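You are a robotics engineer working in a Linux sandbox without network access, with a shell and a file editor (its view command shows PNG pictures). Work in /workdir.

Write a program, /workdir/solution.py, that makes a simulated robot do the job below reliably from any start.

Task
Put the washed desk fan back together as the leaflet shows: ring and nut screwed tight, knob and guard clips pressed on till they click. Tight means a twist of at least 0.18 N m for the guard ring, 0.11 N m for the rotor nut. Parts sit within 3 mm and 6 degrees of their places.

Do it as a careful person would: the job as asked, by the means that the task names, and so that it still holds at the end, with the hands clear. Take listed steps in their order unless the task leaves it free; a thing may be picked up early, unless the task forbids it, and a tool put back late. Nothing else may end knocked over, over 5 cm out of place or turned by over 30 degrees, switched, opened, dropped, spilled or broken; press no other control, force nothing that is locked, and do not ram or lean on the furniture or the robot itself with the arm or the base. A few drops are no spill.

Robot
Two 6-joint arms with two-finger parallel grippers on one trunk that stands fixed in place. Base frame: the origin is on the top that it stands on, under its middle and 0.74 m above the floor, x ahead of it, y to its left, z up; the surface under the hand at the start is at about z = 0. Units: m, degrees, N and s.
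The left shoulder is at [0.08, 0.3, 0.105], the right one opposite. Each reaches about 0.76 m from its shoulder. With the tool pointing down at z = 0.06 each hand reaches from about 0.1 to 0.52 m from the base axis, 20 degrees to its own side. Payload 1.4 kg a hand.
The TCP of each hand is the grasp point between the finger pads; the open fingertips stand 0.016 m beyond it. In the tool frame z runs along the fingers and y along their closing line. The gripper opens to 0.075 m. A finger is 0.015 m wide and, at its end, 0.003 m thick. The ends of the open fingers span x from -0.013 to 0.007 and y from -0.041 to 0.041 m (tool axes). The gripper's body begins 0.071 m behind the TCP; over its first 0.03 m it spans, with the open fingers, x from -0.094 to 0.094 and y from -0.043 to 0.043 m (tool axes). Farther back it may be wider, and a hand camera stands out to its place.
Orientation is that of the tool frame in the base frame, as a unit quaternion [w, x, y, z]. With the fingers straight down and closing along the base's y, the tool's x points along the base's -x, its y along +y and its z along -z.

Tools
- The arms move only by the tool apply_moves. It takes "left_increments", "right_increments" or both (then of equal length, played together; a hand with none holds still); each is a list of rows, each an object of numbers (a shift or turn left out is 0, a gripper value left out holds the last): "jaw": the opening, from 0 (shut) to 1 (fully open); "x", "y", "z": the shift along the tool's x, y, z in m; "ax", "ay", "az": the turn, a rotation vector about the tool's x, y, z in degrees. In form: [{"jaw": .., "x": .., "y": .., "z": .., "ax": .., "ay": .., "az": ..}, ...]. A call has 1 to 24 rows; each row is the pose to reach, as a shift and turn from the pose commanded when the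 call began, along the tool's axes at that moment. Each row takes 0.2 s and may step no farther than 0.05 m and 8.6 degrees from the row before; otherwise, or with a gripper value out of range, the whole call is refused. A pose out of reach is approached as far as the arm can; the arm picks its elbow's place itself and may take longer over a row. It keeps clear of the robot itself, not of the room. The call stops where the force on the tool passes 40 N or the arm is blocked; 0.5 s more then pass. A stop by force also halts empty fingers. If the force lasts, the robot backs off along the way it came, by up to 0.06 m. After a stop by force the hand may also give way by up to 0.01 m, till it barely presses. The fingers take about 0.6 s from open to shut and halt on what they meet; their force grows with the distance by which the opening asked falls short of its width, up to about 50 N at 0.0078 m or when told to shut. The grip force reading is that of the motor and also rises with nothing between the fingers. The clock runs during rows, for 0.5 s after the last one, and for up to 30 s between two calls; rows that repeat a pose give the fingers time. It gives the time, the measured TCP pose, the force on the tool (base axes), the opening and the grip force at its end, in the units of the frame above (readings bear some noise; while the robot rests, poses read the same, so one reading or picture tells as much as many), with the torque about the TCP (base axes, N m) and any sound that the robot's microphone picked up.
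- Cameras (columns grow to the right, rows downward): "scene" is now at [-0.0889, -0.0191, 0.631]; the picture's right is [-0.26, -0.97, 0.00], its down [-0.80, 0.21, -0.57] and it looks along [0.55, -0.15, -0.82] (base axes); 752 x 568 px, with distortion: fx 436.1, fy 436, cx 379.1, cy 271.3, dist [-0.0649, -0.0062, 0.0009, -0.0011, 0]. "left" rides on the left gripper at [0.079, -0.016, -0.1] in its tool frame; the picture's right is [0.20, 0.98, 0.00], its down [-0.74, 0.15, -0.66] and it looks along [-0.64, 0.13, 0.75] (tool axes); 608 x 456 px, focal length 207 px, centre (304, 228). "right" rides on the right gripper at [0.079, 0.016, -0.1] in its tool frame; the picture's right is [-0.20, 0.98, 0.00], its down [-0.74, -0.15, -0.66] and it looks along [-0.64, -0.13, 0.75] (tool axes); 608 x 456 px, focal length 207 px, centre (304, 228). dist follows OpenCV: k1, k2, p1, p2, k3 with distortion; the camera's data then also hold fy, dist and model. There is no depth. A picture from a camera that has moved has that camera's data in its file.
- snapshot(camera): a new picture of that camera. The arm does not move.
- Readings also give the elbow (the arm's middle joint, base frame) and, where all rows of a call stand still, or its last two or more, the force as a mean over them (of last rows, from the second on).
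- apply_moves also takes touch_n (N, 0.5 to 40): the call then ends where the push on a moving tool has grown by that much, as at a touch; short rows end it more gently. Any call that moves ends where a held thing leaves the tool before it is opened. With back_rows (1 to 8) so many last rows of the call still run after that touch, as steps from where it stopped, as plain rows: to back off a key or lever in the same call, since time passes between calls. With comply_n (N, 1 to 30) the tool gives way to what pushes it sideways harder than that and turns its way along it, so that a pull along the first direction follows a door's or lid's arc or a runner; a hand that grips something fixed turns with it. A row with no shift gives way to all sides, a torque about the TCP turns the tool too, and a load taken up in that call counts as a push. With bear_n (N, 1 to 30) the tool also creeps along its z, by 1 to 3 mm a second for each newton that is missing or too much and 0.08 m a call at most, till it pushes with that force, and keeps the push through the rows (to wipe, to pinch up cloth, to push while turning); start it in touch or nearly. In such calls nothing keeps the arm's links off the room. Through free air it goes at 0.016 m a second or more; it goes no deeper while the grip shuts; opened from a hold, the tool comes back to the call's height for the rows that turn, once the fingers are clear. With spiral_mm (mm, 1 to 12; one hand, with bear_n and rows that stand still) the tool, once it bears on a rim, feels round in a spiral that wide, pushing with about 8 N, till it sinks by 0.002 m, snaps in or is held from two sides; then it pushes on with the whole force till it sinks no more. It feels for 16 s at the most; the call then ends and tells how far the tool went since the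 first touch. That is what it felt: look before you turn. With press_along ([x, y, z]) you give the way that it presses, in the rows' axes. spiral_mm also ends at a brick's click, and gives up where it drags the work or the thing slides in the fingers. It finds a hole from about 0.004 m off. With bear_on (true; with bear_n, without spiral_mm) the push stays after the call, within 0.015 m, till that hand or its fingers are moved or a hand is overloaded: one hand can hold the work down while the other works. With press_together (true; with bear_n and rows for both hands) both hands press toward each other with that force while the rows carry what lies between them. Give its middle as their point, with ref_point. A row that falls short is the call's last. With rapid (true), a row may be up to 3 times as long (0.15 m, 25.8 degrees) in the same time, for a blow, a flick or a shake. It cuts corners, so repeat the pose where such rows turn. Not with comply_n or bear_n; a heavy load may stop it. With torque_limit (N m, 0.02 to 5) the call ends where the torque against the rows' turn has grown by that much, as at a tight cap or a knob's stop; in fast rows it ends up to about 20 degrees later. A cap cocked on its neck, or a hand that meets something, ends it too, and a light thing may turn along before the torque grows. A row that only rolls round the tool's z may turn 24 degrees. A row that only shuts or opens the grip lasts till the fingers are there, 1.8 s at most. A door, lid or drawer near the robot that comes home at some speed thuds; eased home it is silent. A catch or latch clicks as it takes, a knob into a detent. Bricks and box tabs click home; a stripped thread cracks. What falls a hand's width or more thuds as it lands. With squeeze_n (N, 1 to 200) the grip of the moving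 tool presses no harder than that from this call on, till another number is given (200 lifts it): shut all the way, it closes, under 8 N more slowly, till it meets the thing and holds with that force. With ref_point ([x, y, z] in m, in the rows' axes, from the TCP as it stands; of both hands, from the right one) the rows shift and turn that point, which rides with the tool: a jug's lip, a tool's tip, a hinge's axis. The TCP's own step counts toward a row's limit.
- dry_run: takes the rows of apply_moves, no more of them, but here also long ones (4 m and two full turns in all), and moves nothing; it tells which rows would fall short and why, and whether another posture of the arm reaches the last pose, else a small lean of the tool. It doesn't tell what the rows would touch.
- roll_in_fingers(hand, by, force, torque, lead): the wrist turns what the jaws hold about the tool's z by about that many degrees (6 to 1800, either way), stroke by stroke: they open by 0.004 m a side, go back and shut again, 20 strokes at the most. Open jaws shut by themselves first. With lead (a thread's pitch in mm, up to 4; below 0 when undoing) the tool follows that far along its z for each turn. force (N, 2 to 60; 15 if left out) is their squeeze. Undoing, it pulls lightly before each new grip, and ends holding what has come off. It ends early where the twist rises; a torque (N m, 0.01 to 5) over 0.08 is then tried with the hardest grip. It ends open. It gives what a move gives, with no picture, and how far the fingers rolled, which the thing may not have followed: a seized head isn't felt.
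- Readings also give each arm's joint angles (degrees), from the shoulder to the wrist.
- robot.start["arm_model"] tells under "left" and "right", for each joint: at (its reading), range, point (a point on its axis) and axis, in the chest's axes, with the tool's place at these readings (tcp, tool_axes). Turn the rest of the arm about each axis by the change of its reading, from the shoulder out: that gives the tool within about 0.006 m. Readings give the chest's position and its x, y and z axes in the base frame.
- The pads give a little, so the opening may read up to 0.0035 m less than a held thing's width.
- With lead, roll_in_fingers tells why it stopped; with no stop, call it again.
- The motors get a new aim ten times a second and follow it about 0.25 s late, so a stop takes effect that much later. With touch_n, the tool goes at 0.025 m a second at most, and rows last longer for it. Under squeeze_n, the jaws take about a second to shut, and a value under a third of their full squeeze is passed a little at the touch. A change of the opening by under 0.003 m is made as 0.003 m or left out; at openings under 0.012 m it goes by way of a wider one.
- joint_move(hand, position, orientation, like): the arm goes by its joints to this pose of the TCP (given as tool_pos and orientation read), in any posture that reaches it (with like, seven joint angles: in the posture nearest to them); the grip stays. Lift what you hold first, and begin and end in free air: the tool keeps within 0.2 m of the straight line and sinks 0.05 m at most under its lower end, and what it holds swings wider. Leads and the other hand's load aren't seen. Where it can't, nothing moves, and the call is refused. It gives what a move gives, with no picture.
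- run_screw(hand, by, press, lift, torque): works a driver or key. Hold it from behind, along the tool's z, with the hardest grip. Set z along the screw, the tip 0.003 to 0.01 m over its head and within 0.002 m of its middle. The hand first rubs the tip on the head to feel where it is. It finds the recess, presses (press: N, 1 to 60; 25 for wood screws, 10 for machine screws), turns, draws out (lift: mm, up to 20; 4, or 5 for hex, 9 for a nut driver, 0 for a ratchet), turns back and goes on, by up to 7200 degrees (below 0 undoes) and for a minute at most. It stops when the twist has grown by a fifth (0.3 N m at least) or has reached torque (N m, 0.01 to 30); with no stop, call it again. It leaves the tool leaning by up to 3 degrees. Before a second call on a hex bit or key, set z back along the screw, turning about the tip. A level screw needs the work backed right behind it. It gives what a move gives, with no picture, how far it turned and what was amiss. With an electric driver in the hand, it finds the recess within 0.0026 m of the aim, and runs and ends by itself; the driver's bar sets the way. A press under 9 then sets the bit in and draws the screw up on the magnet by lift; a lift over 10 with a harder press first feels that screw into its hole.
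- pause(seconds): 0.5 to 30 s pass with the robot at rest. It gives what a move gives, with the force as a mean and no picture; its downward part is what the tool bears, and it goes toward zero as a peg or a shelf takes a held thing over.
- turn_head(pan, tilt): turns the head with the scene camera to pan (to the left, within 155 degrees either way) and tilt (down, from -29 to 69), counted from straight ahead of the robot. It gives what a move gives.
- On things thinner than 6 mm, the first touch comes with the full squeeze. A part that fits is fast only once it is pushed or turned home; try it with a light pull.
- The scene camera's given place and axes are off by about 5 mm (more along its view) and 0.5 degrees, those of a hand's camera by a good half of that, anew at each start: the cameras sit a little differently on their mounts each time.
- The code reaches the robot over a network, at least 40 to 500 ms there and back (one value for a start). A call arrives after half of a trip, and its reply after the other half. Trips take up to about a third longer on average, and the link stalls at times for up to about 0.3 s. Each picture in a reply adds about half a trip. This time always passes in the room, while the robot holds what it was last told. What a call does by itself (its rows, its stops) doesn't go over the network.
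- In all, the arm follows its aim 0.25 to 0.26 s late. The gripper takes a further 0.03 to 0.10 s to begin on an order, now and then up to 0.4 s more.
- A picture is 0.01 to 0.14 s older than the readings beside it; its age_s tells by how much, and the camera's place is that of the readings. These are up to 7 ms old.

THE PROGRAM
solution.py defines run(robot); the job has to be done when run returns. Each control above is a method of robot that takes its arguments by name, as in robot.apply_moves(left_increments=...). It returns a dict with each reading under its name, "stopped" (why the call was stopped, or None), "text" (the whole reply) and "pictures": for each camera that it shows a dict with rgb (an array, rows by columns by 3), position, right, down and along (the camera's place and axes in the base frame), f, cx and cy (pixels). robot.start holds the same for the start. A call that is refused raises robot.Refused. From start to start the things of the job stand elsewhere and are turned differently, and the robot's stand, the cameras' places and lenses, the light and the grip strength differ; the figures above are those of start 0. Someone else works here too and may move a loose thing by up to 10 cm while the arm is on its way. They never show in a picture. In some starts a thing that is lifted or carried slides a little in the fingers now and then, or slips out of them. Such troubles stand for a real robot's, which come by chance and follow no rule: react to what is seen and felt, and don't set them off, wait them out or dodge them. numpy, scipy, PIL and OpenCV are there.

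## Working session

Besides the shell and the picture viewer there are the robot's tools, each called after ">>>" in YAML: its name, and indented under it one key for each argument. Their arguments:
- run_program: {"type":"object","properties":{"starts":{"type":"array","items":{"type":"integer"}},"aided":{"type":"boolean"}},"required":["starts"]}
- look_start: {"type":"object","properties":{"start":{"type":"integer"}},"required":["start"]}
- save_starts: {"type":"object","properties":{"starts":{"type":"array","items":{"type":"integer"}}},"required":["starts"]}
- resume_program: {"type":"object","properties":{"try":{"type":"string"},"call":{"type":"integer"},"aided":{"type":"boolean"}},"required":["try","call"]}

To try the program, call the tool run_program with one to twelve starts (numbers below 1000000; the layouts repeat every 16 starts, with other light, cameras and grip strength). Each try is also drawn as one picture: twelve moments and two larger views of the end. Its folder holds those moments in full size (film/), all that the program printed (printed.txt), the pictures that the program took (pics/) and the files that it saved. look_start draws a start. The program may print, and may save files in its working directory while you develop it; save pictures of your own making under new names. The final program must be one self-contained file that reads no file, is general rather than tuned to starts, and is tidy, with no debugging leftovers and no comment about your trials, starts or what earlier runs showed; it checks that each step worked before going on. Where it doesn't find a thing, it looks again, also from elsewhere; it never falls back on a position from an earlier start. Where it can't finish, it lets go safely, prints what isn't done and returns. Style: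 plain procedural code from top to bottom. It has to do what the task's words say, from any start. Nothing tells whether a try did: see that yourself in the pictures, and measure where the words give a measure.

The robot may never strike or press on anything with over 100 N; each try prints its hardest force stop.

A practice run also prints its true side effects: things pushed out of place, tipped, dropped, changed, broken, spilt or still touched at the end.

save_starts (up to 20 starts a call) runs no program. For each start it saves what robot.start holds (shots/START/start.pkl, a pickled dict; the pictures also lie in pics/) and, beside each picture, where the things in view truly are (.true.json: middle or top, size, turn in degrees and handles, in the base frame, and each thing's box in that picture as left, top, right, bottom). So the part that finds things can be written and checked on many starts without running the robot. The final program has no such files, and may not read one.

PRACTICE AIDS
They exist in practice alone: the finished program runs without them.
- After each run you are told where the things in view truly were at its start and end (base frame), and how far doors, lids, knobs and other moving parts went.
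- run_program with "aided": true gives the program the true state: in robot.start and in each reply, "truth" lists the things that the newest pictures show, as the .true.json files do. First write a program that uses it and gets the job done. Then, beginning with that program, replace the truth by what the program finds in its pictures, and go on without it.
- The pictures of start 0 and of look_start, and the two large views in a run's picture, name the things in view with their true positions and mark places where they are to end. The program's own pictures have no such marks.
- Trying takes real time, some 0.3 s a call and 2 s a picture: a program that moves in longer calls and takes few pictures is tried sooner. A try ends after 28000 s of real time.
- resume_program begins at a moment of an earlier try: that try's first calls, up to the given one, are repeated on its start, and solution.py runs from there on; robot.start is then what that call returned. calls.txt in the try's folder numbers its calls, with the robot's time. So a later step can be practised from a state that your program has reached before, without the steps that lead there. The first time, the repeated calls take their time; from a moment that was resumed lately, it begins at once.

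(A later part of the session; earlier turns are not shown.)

```bash
cd /workdir && cat src/d_shapes.py src/e_fitting.py
```

```text
# ------------------------------------------------------------------ shapes
# A shape is made of convex solids, sharp edges and wires. Its origin is the middle of its
# underside; the body's lies under the motor, with x toward the knob. Sizes are given in mm.

def circle(radius, centre=(0, 0), count=0):
    angles = np.linspace(0, 2 * math.pi, count or int(np.clip(3 * radius, 24, 128)), endpoint=False)
    return np.c_[np.cos(angles), np.sin(angles)] * radius + centre


def square(half, count=12):
    side = np.c_[np.full(count, half), np.linspace(-half, half, count + 2)[1:-1]]
    return np.vstack([side @ rot(UP * k * math.pi / 2)[:2, :2].T for k in range(4)])


def corners(x0, x1, half, yaw=0.):
    return np.array([[x0, -half], [x1, -half], [x1, half], [x0, half]]) @ rot(UP * yaw)[:2, :2].T


def at_height(outline, z):
    return np.c_[outline, np.full(len(outline), z)] * MM


def solid(colour, points):
    planes = ConvexHull(points).equations
    return dict(colour=colour, points=points, planes=planes[np.unique(planes.round(4), axis=0, return_index=True)[1]],
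                centre=points.mean(0), radius=np.linalg.norm(points - points.mean(0), axis=1).max())


def slab(colour, outline, z0, z1):
    return solid(colour, np.vstack([at_height(outline, z0), at_height(outline, z1)]))


def lathe(colour, profile, centre=(0, 0)):
    count = len(circle(max(r for r, _ in profile)))
    return solid(colour, np.vstack([at_height(circle(r, centre, count), z) for r, z in profile]))


def edge(outline, z, side=1, face=1):
    """Where a level face (up 1, down -1) meets a wall (outer 1, inner -1): points, tangents and both normals."""
    points = at_height(outline, z)
    ahead, behind = np.roll(points, -1, 0) - points, points - np.roll(points, 1, 0)
    straight = np.abs(np.linalg.norm(ahead, axis=1) - np.linalg.norm(behind, axis=1)) < 1e-6
    along = (ahead + behind) / np.linalg.norm(ahead + behind, axis=1)[:, None]
    return np.stack([points, along, side * np.cross(along, UP), np.tile(face * UP, (len(points), 1))], 1)[straight]


def hoop(radius, z):
    return edge(circle(radius), z)[:, :2]


def spokes(inner, outer, count):
    """Thirty-two wires between two (radius, height) places."""
    profile = np.linspace(inner, outer, count) * MM
    points = np.c_[profile[:, 0], np.zeros(count), profile[:, 1]]
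    one = np.stack([points, np.tile((points[-1] - points[0]) / norm(points[-1] - points[0]), (count, 1))], 1)
    return np.vstack([one @ rot(UP * (k + 0.5) * math.pi / 16).T for k in range(32)])


def shape(solids, edges, posts, wires=(), folds=0):
    """Posts: x, y, radius and top of what to keep clear of. Folds: in how many turns it looks the same; 0 for any."""
    return dict(solids=solids, edges=np.vstack(edges), posts=np.array(posts, float) * MM,
                wires=np.vstack([np.zeros((0, 2, 3)), *wires]), folds=folds)


def plain(form, within=0.):
    """The shape as a mere obstacle, but for what lies within this distance of its axis."""
    solids = [s if norm(s['centre'][:2]) < within else dict(s, colour=None) for s in form['solids']]
    return dict(form, solids=solids, edges=form['edges'][:None if within else 0])


def joined(form, part, place):
    """A shape with another one added at this place."""
    moved = lambda rows: np.concatenate([apply(place, rows[:, :1]), rows[:, 1:] @ place[:3, :3].T], 1)
    tops = apply(place, part['posts'][:, [0, 1, 3]])
    return dict(solids=form['solids'] + [solid(s['colour'], apply(place, s['points'])) for s in part['solids']],
                edges=np.vstack([form['edges'], moved(part['edges'])]), wires=form['wires'],
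                posts=np.vstack([form['posts'], np.c_[tops[:, :2], part['posts'][:, 2], tops[:, 2]]]), folds=1)


def base_outline(inset):
    return np.vstack([circle(r - inset, (x, s * y), 48) for s in (1, -1) for x, y, r in ((104.3, 20, 33.5), (-33.7, 34, 36.6))])


def blade(yaw):
    face = np.array([(16, -6.6, 4.7), (34, -18.4, 4.4), (46, -22.7, 4.5), (59.3, -19.4, 4.7), (72.7, -3, 4), (71.2, 18, 10.4),
                    (62, 39, 18), (50, 43.2, 18), (40.7, 40.5, 19.4), (32, 30, 19.3), (16, 4.4, 18.2)]) * MM
    return solid('green', np.vstack([face, face - UP * 1.5 * MM]) @ rot(UP * yaw).T)


def rim(z0, z1):
    return [slab(None, corners(85.3, 89.6, 17, k * math.pi / 8), z0 + 0.5, z1 - 0.5) for k in range(16)]


KNOB_PIN = np.array([112.5, 0.])
LUGS = [math.pi / 4 + k * math.pi / 2 for k in range(4)]
PINS = [101 * np.array([math.cos(a), math.sin(a)]) for a in LUGS]
SHAPES = {
    'body': shape(
        [solid('green', np.vstack([at_height(base_outline(i), z) for i, z in ((0, 4), (0, 16), (1.2, 18.8), (4, 20))])),
         lathe('green', [(23, 37), (33.6, 49), (36, 59), (36, 105)]),
         *[slab(None, corners(-13, 13, 5) + (0, y), 20, 82) for y in (-45, 45)],
         *[slab(None, corners(-12, 12, 12) + (0, y), 57, 82) for y in (-46, 46)],
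         slab('cream', corners(-15, 15, 15), 105, 108.7), lathe('cream', [(13, 108.7), (13, 119.3), (12, 121)]),
         lathe('steel', [(6.3, 121), (6.3, 126.2)]), lathe('steel', [(3.9, 126.2), (3.9, 166.6), (2.7, 168)]),
         lathe('steel', [(3, 20), (3, 30), (1.6, 31.3)], KNOB_PIN)],
        [edge(circle(36), 105), edge(square(15), 108.7), edge(circle(6.3), 126.2)],
        [(-34, 34, 38, 20), (-34, -34, 38, 20), (20, 0, 68, 20), (60, 0, 61, 20), (104, 20, 35, 20), (104, -20, 35, 20),
         (0, 0, 37, 105), (0, 46, 17, 82), (0, -46, 17, 82), (0, 0, 21, 109), (0, 0, 13, 121), (0, 0, 6, 168),
         (*KNOB_PIN, 3, 31)], folds=1),
    'knob': shape([lathe('cream', [(13.1, 0), (13.1, 14.1), (10.5, 16)])], [edge(circle(13.1), 14.1)], [(0, 0, 13, 16)]),
    'rear guard': shape(
        [part for a, pin in zip(LUGS, PINS) for part in
         (slab('cream', corners(89, 109, 7.8, a), 43, 48), lathe('cream', [(3, 48), (3, 60.6), (1.6, 62)], pin),
          slab(None, corners(15.7, 27.5, 27.5, a - math.pi / 4), 0.3, 3.7))] + rim(42, 48),
        [edge(square(28, 16), 4), edge(square(15.2), 4, -1), edge(square(15.2), 0, -1, -1),
         edge(circle(91), 48), edge(circle(84.5), 48, -1), edge(circle(91), 42, 1, -1), edge(circle(84.5), 42, -1, -1)],
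        [(0, 0, 85, 4), *[(*p, 12, 15) for p in circle(70, count=24)], *[(*p, 5, 48) for p in circle(86.5, count=48)],
         *[(*pin, 9, 48) for pin in PINS], *[(*pin, 3, 62) for pin in PINS]],
        [spokes((42, 5.9), (77, 13.7), 6), spokes((81, 16), (84.4, 35), 4), hoop(81, 12.5)], folds=4),
    'ring': shape([lathe('orange', [(21.7, 0), (21.7, 12)])], [edge(circle(21.8), 12), edge(circle(13.1), 12, -1)],
                  [(0, 0, 22, 12)]),
    'rotor': shape([lathe('green', [(18, 0), (18, 30)]), *[blade(k * math.pi / 2) for k in range(4)]],
                   [edge(circle(18), 30), edge(circle(4.1), 30, -1)], [(0, 0, 76, 21), (0, 0, 18, 30)], folds=4),
    'nut': shape([lathe('orange', [(14, 0), (14, 14.5), (12, 17.7), (5.3, 20)])], [edge(circle(14), 14.5)],
                 [(0, 0, 14, 20)]),
    'front guard': shape(
        [lathe('green', [(22, 33), (22, 46), (20.3, 48)]), *[lathe(None, [(8.6, 0), (8.6, 4)], pin) for pin in PINS]]
        + rim(0, 6),
        [edge(circle(22), 46), edge(circle(91), 6), edge(circle(84.5), 6, -1), edge(circle(91), 0, 1, -1),
         *[edge(circle(r, pin), 4, side) for pin in PINS for r, side in ((8.7, 1), (3.2, -1))]],
        [(0, 0, 91, 7), (0, 0, 82, 25), (0, 0, 55, 30), (0, 0, 40, 33), (0, 0, 22, 48), *[(*pin, 9, 4) for pin in PINS]],
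        [spokes((32, 31.3), (77, 23.9), 7), spokes((87.5, 11), (82.8, 18), 2), hoop(80, 23.8)], folds=4),
    'clip': shape([lathe('green', [(7.1, 0), (7.1, 13.5), (5, 15)])], [edge(circle(7.1), 13.5)], [(0, 0, 7.5, 15)]),
}


def gripper_solids(opening):
    """The fingers and the palm in the tool frame, a little oversize, for what they hide."""
    inner = [(-7, -1, 17.5), (7.5, -1, 17.5), (-46, -1, -26), (-70, -1, -60), (10.5, -1, -68)]
    outer = [(-7, 4.5, 17.5), (7.5, 4.5, 17.5), (-46, 16, -26), (-70, 22, -68), (10.5, 22, -68)]
    finger = np.array(inner + outer) * MM + [0, opening / 2, 0]
    return [solid(None, finger), solid(None, finger * [1, -1, 1]), slab(None, corners(-100, 11, 52), -105, -57)]


# ----------------------------------------------------------------- fitting
# A thing is a dict with its kind, its pose and its doubt: how far that pose may be off, along
# and about the base axes or those of its frame. Fitting moves things till their outlines lie on
# the pictures' edges.

RIGID, STEADY, LOOSE = (1e-6, 1e-6), (0.4 * MM, 0.08 * DEG), (3 * MM, 0.5 * DEG)    # how far a view may sway


def thing(kind, place, across=3 * MM, up=1.5 * MM, lean=0.3 * DEG, turn=2 * DEG):
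    return dict(kind=kind, shape=SHAPES[kind], pose=place, doubt=np.array([across, across, up, lean, lean, turn]))


def colour_share(rgb, colour):
    """From 0 to 1, how much these pixels look like the colour."""
    r, g, b = np.moveaxis(np.log(np.asarray(rgb, np.float32) + 6), -1, 0)
    if colour == 'green':
        value = (np.minimum(g - r, g - b) - 0.05) / 0.08
    elif colour == 'orange':
        value = (r - g - 0.42) / 0.2
    else:
        value = np.minimum((r - g + 0.04) / 0.06, (0.33 - r + g) / 0.1)
    return np.clip(value + 0.5, 0, 1)


def blockers(view, things):
    """The solids that may hide something in this view, each with its pose."""
    found = [(t['pose'], s) for t in things for s in t['shape']['solids']]
    for hand, (q, slack, opening) in view['arms'].items():
        if (hand, 'solids') not in view:
            view[hand, 'solids'] = gripper_solids(opening)
        own = view['pose'] @ inv(ARM[hand]['camera'] @ ARM[hand]['mount'])
        tool = own if hand == view['name'] else true_tool(hand, q, slack)
        found += [(tool, s) for s in view[hand, 'solids']]
    return found


def unhidden(eye, points, solids, own):
    """Whether each point is seen from the eye. Own names the solid whose outline it is part of."""
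    seen = np.ones(len(points), bool)
    length = np.linalg.norm(points - eye, axis=1)
    ways = (points - eye) / length[:, None]
    for place, s in solids:
        centre = apply(place, s['centre']) - eye
        near = np.flatnonzero(seen & (centre @ centre - (ways @ centre) ** 2 < s['radius'] ** 2) & (own != id(s)))
        normals = s['planes'][:, :3] @ place[:3, :3].T
        rate = ways[near] @ normals.T
        cross = -(normals @ (eye - place[:3, 3]) + s['planes'][:, 3]) / np.where(np.abs(rate) < 1e-9, 1e-9, rate)
        enter, leave = np.where(rate < 0, cross, 0).max(1), np.where(rate < 0, 9, cross).min(1)
        seen[near] = np.minimum(leave, length[near]) - enter < np.where(leave > length[near] - MM, 1.2 * MM, 0.)
    return seen


def outline_of(view, place, s, spacing):
    """Points and tangents round a solid's silhouette."""
    local = apply(inv(view['pose']) @ place, s['points'])
    if local[:, 2].min() < 0.005:
        return np.zeros((0, 2, 3))
    flat = local[:, :2] / local[:, 2:] * view['f']
    order = cv2.convexHull(flat.astype(np.float32), returnPoints=False).ravel()
    order = np.append(order, order[0])
    way = np.append(0, np.cumsum(np.linalg.norm(np.diff(flat[order], axis=0), axis=1) + 1e-9))
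    stops = np.linspace(0, way[-1], int(np.clip(way[-1] / spacing, 12, 240)), endpoint=False)
    k = np.searchsorted(way, stops, 'right') - 1
    a, b = s['points'][order[k]], s['points'][order[k + 1]]
    points = a + (b - a) * ((stops - way[k]) / np.diff(way)[k])[:, None]
    return np.stack([points, (b - a) / np.linalg.norm(b - a, axis=1)[:, None]], 1)


def traces(view, item, solids, spacing=2.5):
    """The visible points of a thing's outlines, edges and wires, with their normals in the picture."""
    form, place, eye = item['shape'], item['pose'], view['pose'][:3, 3]
    to_eye = apply(inv(place), eye) - form['edges'][:, 0]
    facing = np.einsum('nkj,nj->nk', form['edges'][:, 2:], to_eye / np.linalg.norm(to_eye, axis=1)[:, None]).max(1) > 0.05
    groups = [('edge', 0, form['edges'][facing, :2]), ('wire', 0, form['wires'])]
    groups += [(s['colour'], id(s), outline_of(view, place, s, spacing)) for s in form['solids'] if s['colour']]
    rows = np.vstack([g[2] for g in groups])
    sort, own = (np.repeat([g[k] for g in groups], [len(g[2]) for g in groups]) for k in (0, 1))
    points = apply(place, rows[:, 0])
    pixels = project(view, points)
    along = project(view, points + 1e-4 * rows[:, 1] @ place[:3, :3].T) - pixels
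    along /= np.linalg.norm(along, axis=1)[:, None] + 1e-12
    depth = apply(inv(view['pose']), points)[:, 2]
    keep = inside(view, pixels, 3) & (depth > 0.02)
    keep[keep] = unhidden(eye, points[keep], solids, own[keep])
    last = len(keep) - 1 - np.unique(np.round(pixels[::-1] / 1.5) @ [1, 4096], return_index=True)[1]
    keep &= np.isin(np.arange(len(keep)), last) | (own != 0)
    return dict(local=rows[keep, 0], points=points[keep], pixels=pixels[keep], sort=sort[keep], own=own[keep],
                normals=along[keep, ::-1] * [1, -1], scale=view['f'][0] / depth[keep])


def find_edges(view, trace, span):
    """For each traced point: how far along its normal the picture's edge lies, and how clear it is."""
    if 'smooth' not in view:
        view['smooth'] = cv2.GaussianBlur(view['rgb'].astype(np.float32), (0, 0), 0.6)
    steps = np.arange(-span - 4, span + 4.1, 0.5)
    line = trace['pixels'][:, None] + steps[:, None] * trace['normals'][:, None]
    sideways = trace['normals'][:, None, ::-1] * [1, -1]
    profile = sum(sample(view['smooth'], line + k * sideways) for k in (-1, 0, 1)) / 3
    shifted = lambda k: profile[:, 8 + k:len(steps) - 8 + k]
    level = np.sqrt(shifted(0).mean(2) + 25)
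    strength = np.linalg.norm(shifted(1) - shifted(-1), axis=2) / level
    for colour in ('green', 'orange', 'cream'):
        rows = trace['sort'] == colour
        within, beyond = colour_share(shifted(-4)[rows], colour), colour_share(shifted(4)[rows], colour)
        strength[rows] *= (0.15 + 0.85 * within) * (1 - 0.4 * beyond * (colour != 'cream'))
    for k, rows in ((3, trace['scale'] < 1000), (5, trace['scale'] >= 1000)):
        rows = rows & (trace['sort'] == 'wire')
        ridge = (2 * shifted(0) - shifted(k) - shifted(-k))[rows].mean(2)
        strength[rows] = np.maximum(ridge - 0.3 * np.abs(shifted(k) - shifted(-k))[rows].mean(2), 0) / level[rows]
    steps, before, here, after = steps[9:-9], strength[:, :-2], strength[:, 1:-1], strength[:, 2:]
    merit = np.sqrt(here) * ((here >= before) & (here > after)) * np.exp(-0.5 * (steps / (0.6 * span)) ** 2)
    rows, best = np.arange(len(merit)), merit.argmax(1)
    before, here, after = before[rows, best], here[rows, best], after[rows, best]
    offset = steps[best] + np.clip(0.25 * (after - before) / np.maximum(2 * here - before - after, 1e-6), -0.25, 0.25)
    return offset, np.clip((here - 0.25) / 0.9, 0, 1) * (merit[rows, best] > 0)


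def leeway(item):
    """The six steps that the doubt stands for, as columns."""
    frame = item.get('frame', pose(item['pose'][:3, 3]))
    lever = np.block([[np.eye(3), skew(frame[:3, 3] - item['pose'][:3, 3])], [np.zeros((3, 3)), np.eye(3)]])
    return lever @ np.kron(np.eye(2), frame[:3, :3]) * item['doubt']


def fit(views, things, others=(), spans=(3, 2.2, 1.5, 1, 0.7), sways=None):
    """Refines the things' poses, and a little the views'. Each thing is told how well it fits.

    Bright things look a little larger than they are, so in each view each outline may swell or shrink."""
    views = [dict(view, doubt=np.repeat(sway, 3)) for view, sway in zip(views, sways or [STEADY] * len(views))]
    movers = list(things) + views
    first = [m['pose'] for m in movers]
    swell = np.zeros(len(things) * len(views))
    prior = block_diag(*[np.linalg.inv(s @ s.T) for s in map(leeway, movers)], np.eye(len(swell)) / 0.4 ** 2)
    for span in spans:
        rows, misses, weights, owners = [np.zeros((0, len(prior)))], [[]], [[]], [[]]
        for v, view in enumerate(views):
            solids = blockers(view, list(things) + list(others))
            for k, item in enumerate(things):
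                trace = traces(view, item, solids)
                points = trace['points']
                if len(points) < 4:
                    continue
                pixels = round(np.clip(span * MM * np.median(trace['scale']), 2 + (span > 2), 12))
                offset, clarity = find_edges(view, trace, pixels)
                slope = np.stack([((project(view, points + e) - trace['pixels']) * trace['normals']).sum(1)
                                  for e in 1e-5 * np.eye(3)], 1) / 1e-5
                j = np.zeros((len(points), len(prior)))
                for m, sign in ((k, 1), (len(things) + v, -1)):
                    j[:, 6 * m:6 * m + 6] = sign * np.c_[slope, np.cross(points - movers[m]['pose'][:3, 3], slope)]
                outer = j[:, 6 * len(movers) + v * len(things) + k] = trace['own'] != 0
                rows, misses = rows + [j / pixels], misses + [(offset - outer * swell[v * len(things) + k]) / pixels]
                weights, owners = weights + [clarity], owners + [np.full(len(points), k)]
        j, miss, clarity, owner = (np.concatenate(a) for a in (rows, misses, weights, owners))
        drift = np.concatenate([gap(a, m['pose']) for a, m in zip(first, movers)] + [swell])
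        step = np.zeros(len(prior))
        for width in (0.6, 0.4, 0.3, 0.3):
            weight = 5 * clarity / (1 + ((miss - j @ step) / width) ** 2) ** 2
            step = np.linalg.solve(j.T * weight @ j + prior, j.T * weight @ miss - prior @ drift)
        for k, mover in enumerate(movers):
            mover['pose'] = nudged(mover['pose'], step[6 * k:6 * k + 6])
        swell += step[6 * len(movers):]
    hit = (np.abs(miss - j @ step) < 0.4) * np.minimum(1, 3 * clarity)
    for k, item in enumerate(things):
        item.update(fits=hit[owner == k].sum() / max(20, (owner == k).sum()), seen=int((owner == k).sum()))
    return views


def edge_field(view, blur):
    """Per pixel, how surely an edge runs there and which way: the structure tensor, normalised."""
    if ('field', blur) not in view:
        image = np.sqrt(cv2.GaussianBlur(view['rgb'].astype(np.float32), (0, 0), 0.7) + 15)
        gx, gy = (cv2.Sobel(image, cv2.CV_32F, *d) / 8 for d in ((1, 0), (0, 1)))
        parts = np.stack([(gx * gx - gy * gy).sum(2), 2 * (gx * gy).sum(2), (gx * gx + gy * gy).sum(2)], 2)
        parts = parts[..., :2] / (parts[..., 2:] + 0.3 ** 2)
        view['field', blur] = cv2.GaussianBlur(parts, (0, 0), blur)
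    return view['field', blur]


def scores(view, item, steps, blur, others=()):
    """How well the thing's traces lie on edges of the picture after each of these steps."""
    trace = traces(view, item, blockers(view, [item, *others]))
    pick = np.unique(np.linspace(0, len(trace['points']) - 1, 300).astype(int))[:len(trace['points'])]
    if len(pick) < 8:
        return np.zeros(len(steps))
    arms, (nx, ny) = trace['points'][pick] - item['pose'][:3, 3], trace['normals'][pick].T
    pixels = project(view, trace['points'][pick] + steps[:, None, :3] + np.cross(steps[:, None, 3:], arms))
    field = sample(edge_field(view, blur), pixels) * inside(view, pixels)[..., None]
    return (field[..., 0] * (nx * nx - ny * ny) + field[..., 1] * 2 * nx * ny).mean(1)


def search(views, item, others=()):
    """Moves the thing to the place within its doubt where it lies best on the pictures' edges."""
    draws = np.random.default_rng(0).standard_normal((600, 6)) @ leeway(item).T
    draws[0] = 0
    for size, blur in ((1., 3.), (0.4, 1.5), (0.15, 1.)):
        merit = sum(scores(view, item, draws * size, blur, others) for view in views)
        item['pose'] = nudged(item['pose'], size * draws[merit.argmax()])
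    return item
```

```bash
cd /workdir && cat src/f_planning.py src/g_survey.py
```

```text
# ---------------------------------------------------------------- planning
# The arms and their loads are balls; what stands on the table is upright posts.

FINGER_BALLS = np.array([(3, 1.5, 13, 3), (-3, 1.5, 13, 3), (2, 3, 5, 4.5), (-9, 3, 5, 4.5), (1, 4, -5, 6), (-10, 4, -5, 6),
                         (-21, 4, -5, 6), (-1, 6, -20, 9), (-16, 6, -20, 9), (-30, 6, -21, 9), (-4, 9, -42, 13),
                         (-25, 9, -42, 13), (-47, 9, -42, 13)]) * MM
PALM_BALLS = np.array([*[(x, y, -80, 24) for x in (-10, -45, -80) for y in (-28, 0, 28)], (-44, 0, -115, 42),
                       (25, 0, -105, 18), (55, 0, -108, 18), (-75, 0, -170, 45)]) * MM
MAST = np.array([0, 0, 0.05, 0.7])
RIM = 0.011    # the height of the trays


def part(kind):
    return next((t for t in WORLD if t['kind'] == kind), None)


def others_of(*things):
    return [t for t in WORLD if not any(t is u for u in things)]


def missing(kind):
    """How many parts of this kind are still to go on the body."""
    return (4 if kind == 'clip' else 1) - sum(t['kind'] == kind for t in FITTED)


def fan_shape(without=None):
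    """The body with the parts on it. The rear guard has some play, so once that is on, it alone tells the turn."""
    form = SHAPES['body'] if missing('rear guard') or without == 'rear guard' else plain(SHAPES['body'], 0.01)
    for item in FITTED:
        if item['kind'] != without:
            shown = {'knob': 0., 'rotor': 0.01}.get(item['kind'], 1.)
            form = joined(form, plain(item['shape'], shown), item['seat'])
    return form


def other_hand(hand):
    return HANDS[hand == 'left']


def posts_of(things):
    rows = [MAST]
    for item in things:
        posts = item['shape']['posts']
        tops = apply(item['pose'], posts[:, [0, 1, 3]])
        grown = posts[:, 2] + (0.008 if lean_of(item['pose']) > 0.5 else 0)
        rows += list(np.c_[tops[:, :2], grown, np.maximum(tops[:, 2], item['pose'][2, 3] + posts[:, 2] * math.sin(lean_of(item['pose'])))])
    return np.array(rows)


def hand_balls(hand, opening):
    finger = FINGER_BALLS + [0, opening / 2, 0, 0]
    return np.vstack([finger, finger * [1, -1, 1, 1], PALM_BALLS, [*ARM[hand]['camera'][:3, 3] + [0.006, 0, -0.005], 0.02]])


def load_balls(hand):
    load = ARM[hand]['load']
    if load is None:
        return np.zeros((0, 4))
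    form = load['shape']
    points = np.vstack([form['edges'][::5, 0]] + [s['points'][::3] for s in form['solids']])
    points = points[::1 + len(points) // 90]
    return np.c_[apply(load['grip'], points), np.full(len(points), 2 * MM)]


def arm_balls(hand, q, carried):
    """The balls of an arm at these angles; carried are those that ride with the tool."""
    tool, points, _ = chain(hand, link_angles(hand, q))
    links = np.vstack([np.linspace(points[2], points[3], 5), (points[1] + 2 * points[2]) / 3])
    balls = np.vstack([np.c_[apply(tool, carried[:, :3]), carried[:, 3]], np.c_[links, np.full(len(links), 0.045)]])
    balls[:, :3] = apply(footing(hand), balls[:, :3])
    return balls


def surroundings(hand, ignore=()):
    """The posts, and the balls of the other arm and of both shoulders."""
    other = other_hand(hand)
    posts = np.vstack([posts_of(others_of(*ignore, *[ARM[h]['load'] for h in HANDS])), FLOOR['heaps']])
    carried = np.vstack([hand_balls(other, finger_gap(other)), load_balls(other)])
    shoulders = [(*ARM[h]['point'][0, :2], z, radius) for h in HANDS for z, radius in ((0.04, 0.04), (0.105, 0.055))]
    return posts, np.vstack([arm_balls(other, ARM[other]['q'], carried), shoulders])


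def clearance(balls, posts, others, floor=RIM):
    """The least room round these balls. The floor counts for the small ones; the large ones stay above the trays."""
    x, y, z, radius = balls.T
    across = np.linalg.norm(balls[:, None, :2] - posts[:, :2], axis=2) - posts[:, 2]
    above = z[:, None] - posts[:, 3]
    to_posts = (np.hypot(np.maximum(across, 0), np.maximum(above, 0)) + np.minimum(np.maximum(across, above), 0)).min(1)
    to_arm = (np.linalg.norm(balls[:, None, :3] - others[:, :3], axis=2) - others[:, 3]).min(1) - 0.01
    to_leaflet = (FLOOR['back'] - x) * 0.91 + np.minimum(z, 0.4) * 0.42
    to_sides = np.minimum(FLOOR['side']['left'] - y, FLOOR['side']['right'] + y)
    to_floor = z - np.where(radius > 7 * MM, RIM, floor)
    return float((np.minimum.reduce([to_posts, to_arm, to_leaflet, to_sides, to_floor]) - radius).min())


def roomy(hand, q, room=0.012):
    return q is not None and clearance(arm_balls(hand, q, hand_balls(hand, finger_gap(hand))), *surroundings(hand)) > room


def posture(hand, point, heading, tilt, offset=(0, 0, 0)):
    """Motor angles with this offset from the TCP at the point; the fingers lean farther out if they must."""
    for extra in range(0, 60, 3):
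        axes = hand_axes(heading, tilt + extra * DEG)
        q = motor_angles(hand, pose(point - axes @ np.array(offset, float), axes))
        if margin(hand, q) > 3 * DEG:
            return q
    return None


def ways_out(hand, q):
    """Postures above this one, from which the arm may swing."""
    tool = true_tool(hand, q)
    place, side = tool[:3, 3], bearing(hand, tool[:3, 3])
    heading, tilt = math.atan2(-tool[0, 1], tool[1, 1]), math.atan2(tool[2, 0] * -1, -tool[2, 2])
    found = [q]
    for height in (0.12, 0.18, 0.24, 0.3, 0.36):
        if height > place[2] + 0.02:
            found.append(posture(hand, np.append(place[:2], height), side + wrap(heading - side) * (1 if height < 0.2 else 0.5), tilt))
    for height in (0.2, 0.28, 0.36):
        found.append(posture(hand, around(hand, side, min(0.22, reach(hand, place)), height), side, 0.3))
    return [q for q in found if q is not None]


def route(hand, goal):
    """Corners of a path to these motor angles that keeps clear of everything, or None."""
    start, room = ARM[hand]['q'], surroundings(hand)
    carried = np.vstack([hand_balls(hand, finger_gap(hand)), load_balls(hand)])
    free = lambda q: clearance(arm_balls(hand, q, carried), *room)
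    at_start, at_goal = free(start), free(goal)
    nodes = [ways_out(hand, start), ways_out(hand, goal)]
    length = lambda a, b: norm((a - b) * [0.4, 0.45, 0.35, 0.2, 0.15, 0.06])
    known = {}

    def passable(a, b, wide):
        key = a.tobytes(), b.tobytes(), wide
        if key not in known:
            steps = np.linspace(a, b, 2 + int(length(a, b) / 0.012))[1:]
            known[key] = all(free(q) > min(wide, at_start - 0.003 + 0.2 * length(q, start), at_goal - 0.003 + 0.2 * length(q, goal))
                             for q in steps[np.argsort(np.arange(len(steps)) % 4, kind='stable')])
        return known[key]

    ways = [[start, a, b, goal] for a in nodes[0] for b in nodes[1]]
    ways += [[start, a, c, d, b, goal] for a in nodes[0][1:3] for c in nodes[0][-3:] for d in nodes[1][-3:] for b in nodes[1][1:3]]
    ways.sort(key=lambda way: sum(map(length, way, way[1:])))
    for wide in (0.025, 0.012):
        for way in ways:
            legs = [(a, b) for a, b in zip(way, way[1:]) if a is not b]
            if all(passable(a, b, wide) for a, b in legs):
                return [start] + [b for _, b in legs]
    return None


def travel(hand, goal):
    corners = route(hand, goal) if goal is not None else None
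    return corners is not None and drive(hand, paced(hand, corners, 0.025 if ARM[hand]['load'] else 0.035), learn=True)


def parked(hand):
    """A posture out of the other arm's way, as far to the side as there is room."""
    for angle in np.radians((60, 45, 30, 15)) * (1 if hand == 'left' else -1):
        q = posture(hand, around(hand, angle, 0.19, 0.26), angle, 0.5)
        balls = arm_balls(hand, q, hand_balls(hand, FULL_GAP))
        if (np.abs(balls[:, 1]) + balls[:, 3]).max() < FLOOR['side'][hand] - 0.02:
            break
    return q


def park(hand):
    return norm(parked(hand) - ARM[hand]['q']) < 4 * DEG or travel(hand, parked(hand))


# ------------------------------------------------------------------ survey
# A part is found where dots inside it show its colours and dots round it show table or tray.

TRAY_FLOOR = 0.005
TONES = dict(wood=(0, 0), tray=(-0.23, 0.35), green=(-0.39, 0.17), orange=(0.24, -0.15), cream=(-0.125, 0.19),
             cloth=(0, 0.6))    # log red and log blue over green, beyond those of the table's wood
CELL = 0.003
GRID = np.stack(np.meshgrid(np.arange(0.08, 0.62, CELL), np.arange(-0.78, 0.78, CELL), [0.], indexing='ij'), -1)[:, :, 0]
TABLE = GRID.reshape(-1, 3)
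BALL = np.array([(x, y, z) for x in (-1, 0, 1) for y in (-1, 0, 1) for z in (-1, 0, 1) if x or y or z], float)
BALL /= np.linalg.norm(BALL, axis=1)[:, None]


def dots(radius, z, count=8, angles=None):
    angles = np.arange(count) * 360 / count if angles is None else np.add.outer([0, 90, 180, 270], angles).ravel()
    return at_height(np.c_[np.cos(angles * DEG), np.sin(angles * DEG)] * radius, z)


def base_dots(inset, z):
    outline = base_outline(inset)
    corner = outline[(outline @ circle(1, count=12).T).argmax(0)]
    return at_height(np.vstack([corner, (corner + np.roll(corner, 1, 0)) / 2]), z)


LOOKS = {
    'body': [('green', dots(28, 18)), ('green', base_dots(8, 18)), ('green', dots(30, 100)), ('floor', base_dots(-14, 10))],
    'front guard': [('green', dots(16, 46)), ('cream', dots(88, 4, 20)), ('cream', dots(107, 3, angles=[43, 47])),
                    ('floor', dots(102, 3, angles=[0, 25, 65]))],
    'rear guard': [('cream', dots(88, 45, 16)), ('cream', np.vstack([dots(22, 3, 4), dots(31, 3, angles=[45])])),
                   ('cream', dots(101, 46, angles=[43, 47])),
                   ('floor', np.vstack([dots(102, 45, angles=[0, 25, 65]), dots(7, 2, 4)]))],
    'rotor': [('green', dots(12, 28)), ('green', np.vstack([dots(60, 8, angles=[-10, 10, 30]), dots(35, 10, angles=[5])])),
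              ('floor', np.vstack([dots(64, 8, angles=[55]), dots(90, 8, 12)]))],
    'ring': [('orange', dots(17.5, 9, 10)), ('floor', dots(32, 6, 12))],
    'nut': [('orange', np.vstack([dots(10, 12), dots(3, 12, 3)])), ('floor', dots(26, 10, 12))],
    'knob': [('cream', np.vstack([dots(8.5, 14), dots(3, 14, 3)])), ('floor', dots(23, 8, 12))],
    'clip': [('green', dots(4, 9, 6)), ('floor', dots(16, 7, 10))]}


def read_map(view, image, points):
    """The image's values where these points of the room are seen; nought where they are not."""
    local = apply(inv(view['pose']), np.reshape(points, (-1, 3)))
    pixels = to_pixels(view, local)
    seen = inside(view, pixels) & (local[:, 2] > 0.03)
    columns, rows = np.round(pixels * seen[:, None]).astype(int).T
    return (image[rows, columns].T * seen).T.reshape(np.shape(points)[:-1] + image.shape[2:])


def blank_out(view, hulls):
    """Makes the view's colour maps silent on what the hulls of these sets of points cover."""
    covered = np.zeros(view['rgb'].shape[:2], np.uint8)
    for points in hulls:
        local = apply(inv(view['pose']), points)
        if local[:, 2].max() > 0.02:
            pixels = np.clip(to_pixels(view, np.maximum(local, [-9, -9, 0.02])), -9000, 9000)
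            cv2.fillConvexPoly(covered, cv2.convexHull(np.int32(pixels)), 1)
    covered = cv2.dilate(covered, np.ones((3, 3))) > 0
    for image in view['maps'].values():
        image[covered] = 0


def arm_hulls(view):
    hulls = [apply(place, s['points']) for place, s in blockers(view, [])]
    for hand, (q, _, _) in view['arms'].items():
        tool, points, _ = chain(hand, link_angles(hand, q))
        joints = [points[0] * [1, 1, 0], *points[1:4], points[5], *apply(tool, [(-0.044, 0, -0.115), (0.07, 0, -0.11)])]
        if hand != view['name']:
            hulls += [np.vstack([a + 0.045 * BALL, b + 0.045 * BALL]) for a, b in zip(joints, joints[1:])]
    return hulls


def map_colours(view):
    """Notes in the view how much each pixel looks like each of the tones."""
    log = np.log(cv2.GaussianBlur(view['rgb'].astype(np.float32), (0, 0), 0.7) + 6)
    tone = np.stack([log[..., 0] - log[..., 1], log[..., 2] - log[..., 1], log[..., 1]], -1)
    table = read_map(view, tone, TABLE[::23])
    table = table[(table[:, 0] > 0.08) & (table[:, 1] < -0.2)]
    tone -= np.median(table, 0) if len(table) > 30 else np.array([0.19, -0.3, 5.], np.float32)
    near = np.stack([-((tone[..., :2] - np.float32(t)) ** 2).sum(2) / (2 * 0.06 ** 2) for t in TONES.values()])
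    near = np.exp(near - near.max(0))
    maps = view['maps'] = dict(zip(TONES, near / near.sum(0)))
    bright = np.clip((tone[..., 2] + 0.1) / 0.2, 0, 1)
    maps['cream'], maps['tray'] = (maps['cream'] + maps['tray']) * bright, maps['tray'] * (1 - bright)
    maps['floor'] = maps['wood'] + maps['tray']
    blank_out(view, arm_hulls(view))


def claim(views, item):
    form = item['shape']
    hulls = [s['points'] for s in form['solids']] + [np.vstack([form['edges'][:, 0], form['wires'][:, 0]])]
    for view in views:
        blank_out(view, [apply(item['pose'], points) for points in hulls])


def likeness(views, groups, places, yaw=0.):
    """How well the dots agree with the views, for a part at each of these places: from -1 to 1."""
    total, weight = 0., 0.3
    for view in views:
        maps, votes = view['maps'], []
        for colour, points in groups:
            against = maps[groups[0][0] if colour == 'floor' else 'floor']
            votes.append(read_map(view, maps[colour] - against, places[:, None] + points @ rot(UP * yaw).T))
        heard = np.min([np.abs(v).mean(1) for v in votes], 0)
        total, weight = total + heard * np.mean([v.mean(1) for v in votes], 0), weight + heard
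    return total / weight


def spot_part(views, kind, avoid=()):
    """The likeliest pose of a part of this kind on the table, away from some places, and how likely it is."""
    groups, folds = LOOKS[kind], SHAPES[kind]['folds']
    places = TABLE + UP * (0. if kind == 'body' else 0.003)
    shows = sum(read_map(v, cv2.blur(v['maps'][groups[0][0]], (3, 3)), places + groups[0][1][0]) for v in views)
    for place in avoid:
        shows *= np.linalg.norm(places[:, :2] - place[:2], axis=1) > 0.02
    places = places[(shows > 0.15) & (places[:, 0] < (0.52 if folds else 0.57))]
    if not len(places):
        return np.eye(4), 0.
    if folds:
        places = places[np.argsort(-likeness(views, groups[:2], places))[:1500 if kind == 'body' else 400]]
    yaws = np.arange(0, 360 / folds, 6 if folds == 4 else 10) * DEG if folds else [0.]
    merits = np.array([likeness(views, groups, places, yaw) for yaw in yaws])
    turn, best = np.unravel_index(merits.argmax(), merits.shape)
    return upright(places[best] * [1, 1, 0], yaws[turn]), float(merits.max())


def map_floor(views):
    """Notes for each cell of the table how deep it lies within bare wood, a tray or cloth."""
    votes = np.stack([sum(read_map(v, v['maps'][tone], GRID + UP * 0.004) for v in views) for tone in ('wood', 'tray', 'cloth')])
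    votes = ndimage.uniform_filter(votes, (1, 5, 5))
    nearest = ndimage.distance_transform_edt(votes.max(0) < 0.4, return_distances=False, return_indices=True)
    label = votes.argmax(0)[tuple(nearest)]
    cloth, trays = ndimage.binary_opening(label == 2, iterations=4), np.zeros(label.shape, np.uint8)
    patches, count = ndimage.label(ndimage.binary_opening(label == 1, np.ones((25, 25))))
    for k in range(1, count + 1):
        box = cv2.minAreaRect(np.int32(np.argwhere(patches == k)[:, ::-1]))
        cv2.fillConvexPoly(trays, np.int32(np.round(cv2.boxPoints(box))), 1)
    for tone, area in (('tray', trays > 0), ('cloth', cloth), ('wood', ~cloth & (trays == 0))):
        FLOOR[tone] = CELL * ndimage.distance_transform_edt(area)
    cells = GRID[::8, ::8][FLOOR['cloth'][::8, ::8] > 0.015]
    FLOOR['heaps'] = np.c_[cells[:, :2], np.full(len(cells), 0.015), np.minimum(0.14, 2 * depth_in('cloth', cells))]


def depth_in(tone, points):
    cells = np.round((np.asarray(points)[..., :2] - GRID[0, 0, :2]) / CELL).astype(int)
    cells = np.clip(cells, 0, np.array(GRID.shape[:2]) - 1)
    return FLOOR[tone][cells[..., 0], cells[..., 1]]


def floor_height(point):
    return TRAY_FLOOR if depth_in('tray', point) > 0 else 0.


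def find_parts(views, least):
    """Finds the loose parts in these views, and the body unless its place is sure; maps the floor round them."""
    for view in views:
        map_colours(view)
    found = []
    for kind in LOOKS:
        for _ in range(missing(kind)):
            if kind == 'body' and part('body') is not None and part('body')['fits'] > 0.3:
                found.append(part('body'))
            else:
                place, merit = spot_part(views, kind, [p for k, p in NOW['mistaken'] if k == kind])
                if merit < (0.25 if SHAPES[kind]['folds'] else least):
                    break
                found.append(dict(thing(kind, place), fits=0., merit=merit))
                if kind == 'body':
                    found[-1]['shape'] = fan_shape()
            claim(views, found[-1])
    map_floor(views)
    for item in found[part('body') is not None:]:
        item['pose'][2, 3] = floor_height(item['pose'][:3, 3]) * (item['kind'] != 'body')
    WORLD[:] = found
    x, y, radius, _ = posts_of(found).T
    FLOOR['back'] = max(FLOOR['back'], min(0.56, (x + radius).max() + 0.015))
    for hand, sign in zip(HANDS, (1, -1)):
        FLOOR['side'][hand] = max(FLOOR['side'][hand], (sign * y + radius).max() + 0.13)


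def look_round(angles, pans):
    """Views of the table from the hands, at these bearings outward, and from the head."""
    views = []
    for hand, sign in zip(HANDS, (DEG, -DEG)):
        for angle in angles:
            q = posture(hand, around(hand, angle * sign, 0.2, 0.24), angle * sign, 0.2)
            if roomy(hand, q) and travel(hand, q):
                views.append(look(hand))
        park(hand)
    for pan in pans:
        call('turn_head', pan=pan, tilt=58)
        views.append(look('scene'))
    return views


def survey():
    """Finds all parts; where one is not plain to see, it looks from more places."""
    views = look_round((-20, 15, 45), (0,))
    find_parts(views, 0.6)
    if len(WORLD) + len(FITTED) < 11:
        find_parts(views + look_round((-45, 0, 30, 70), (35, -35)), 0.35)
```

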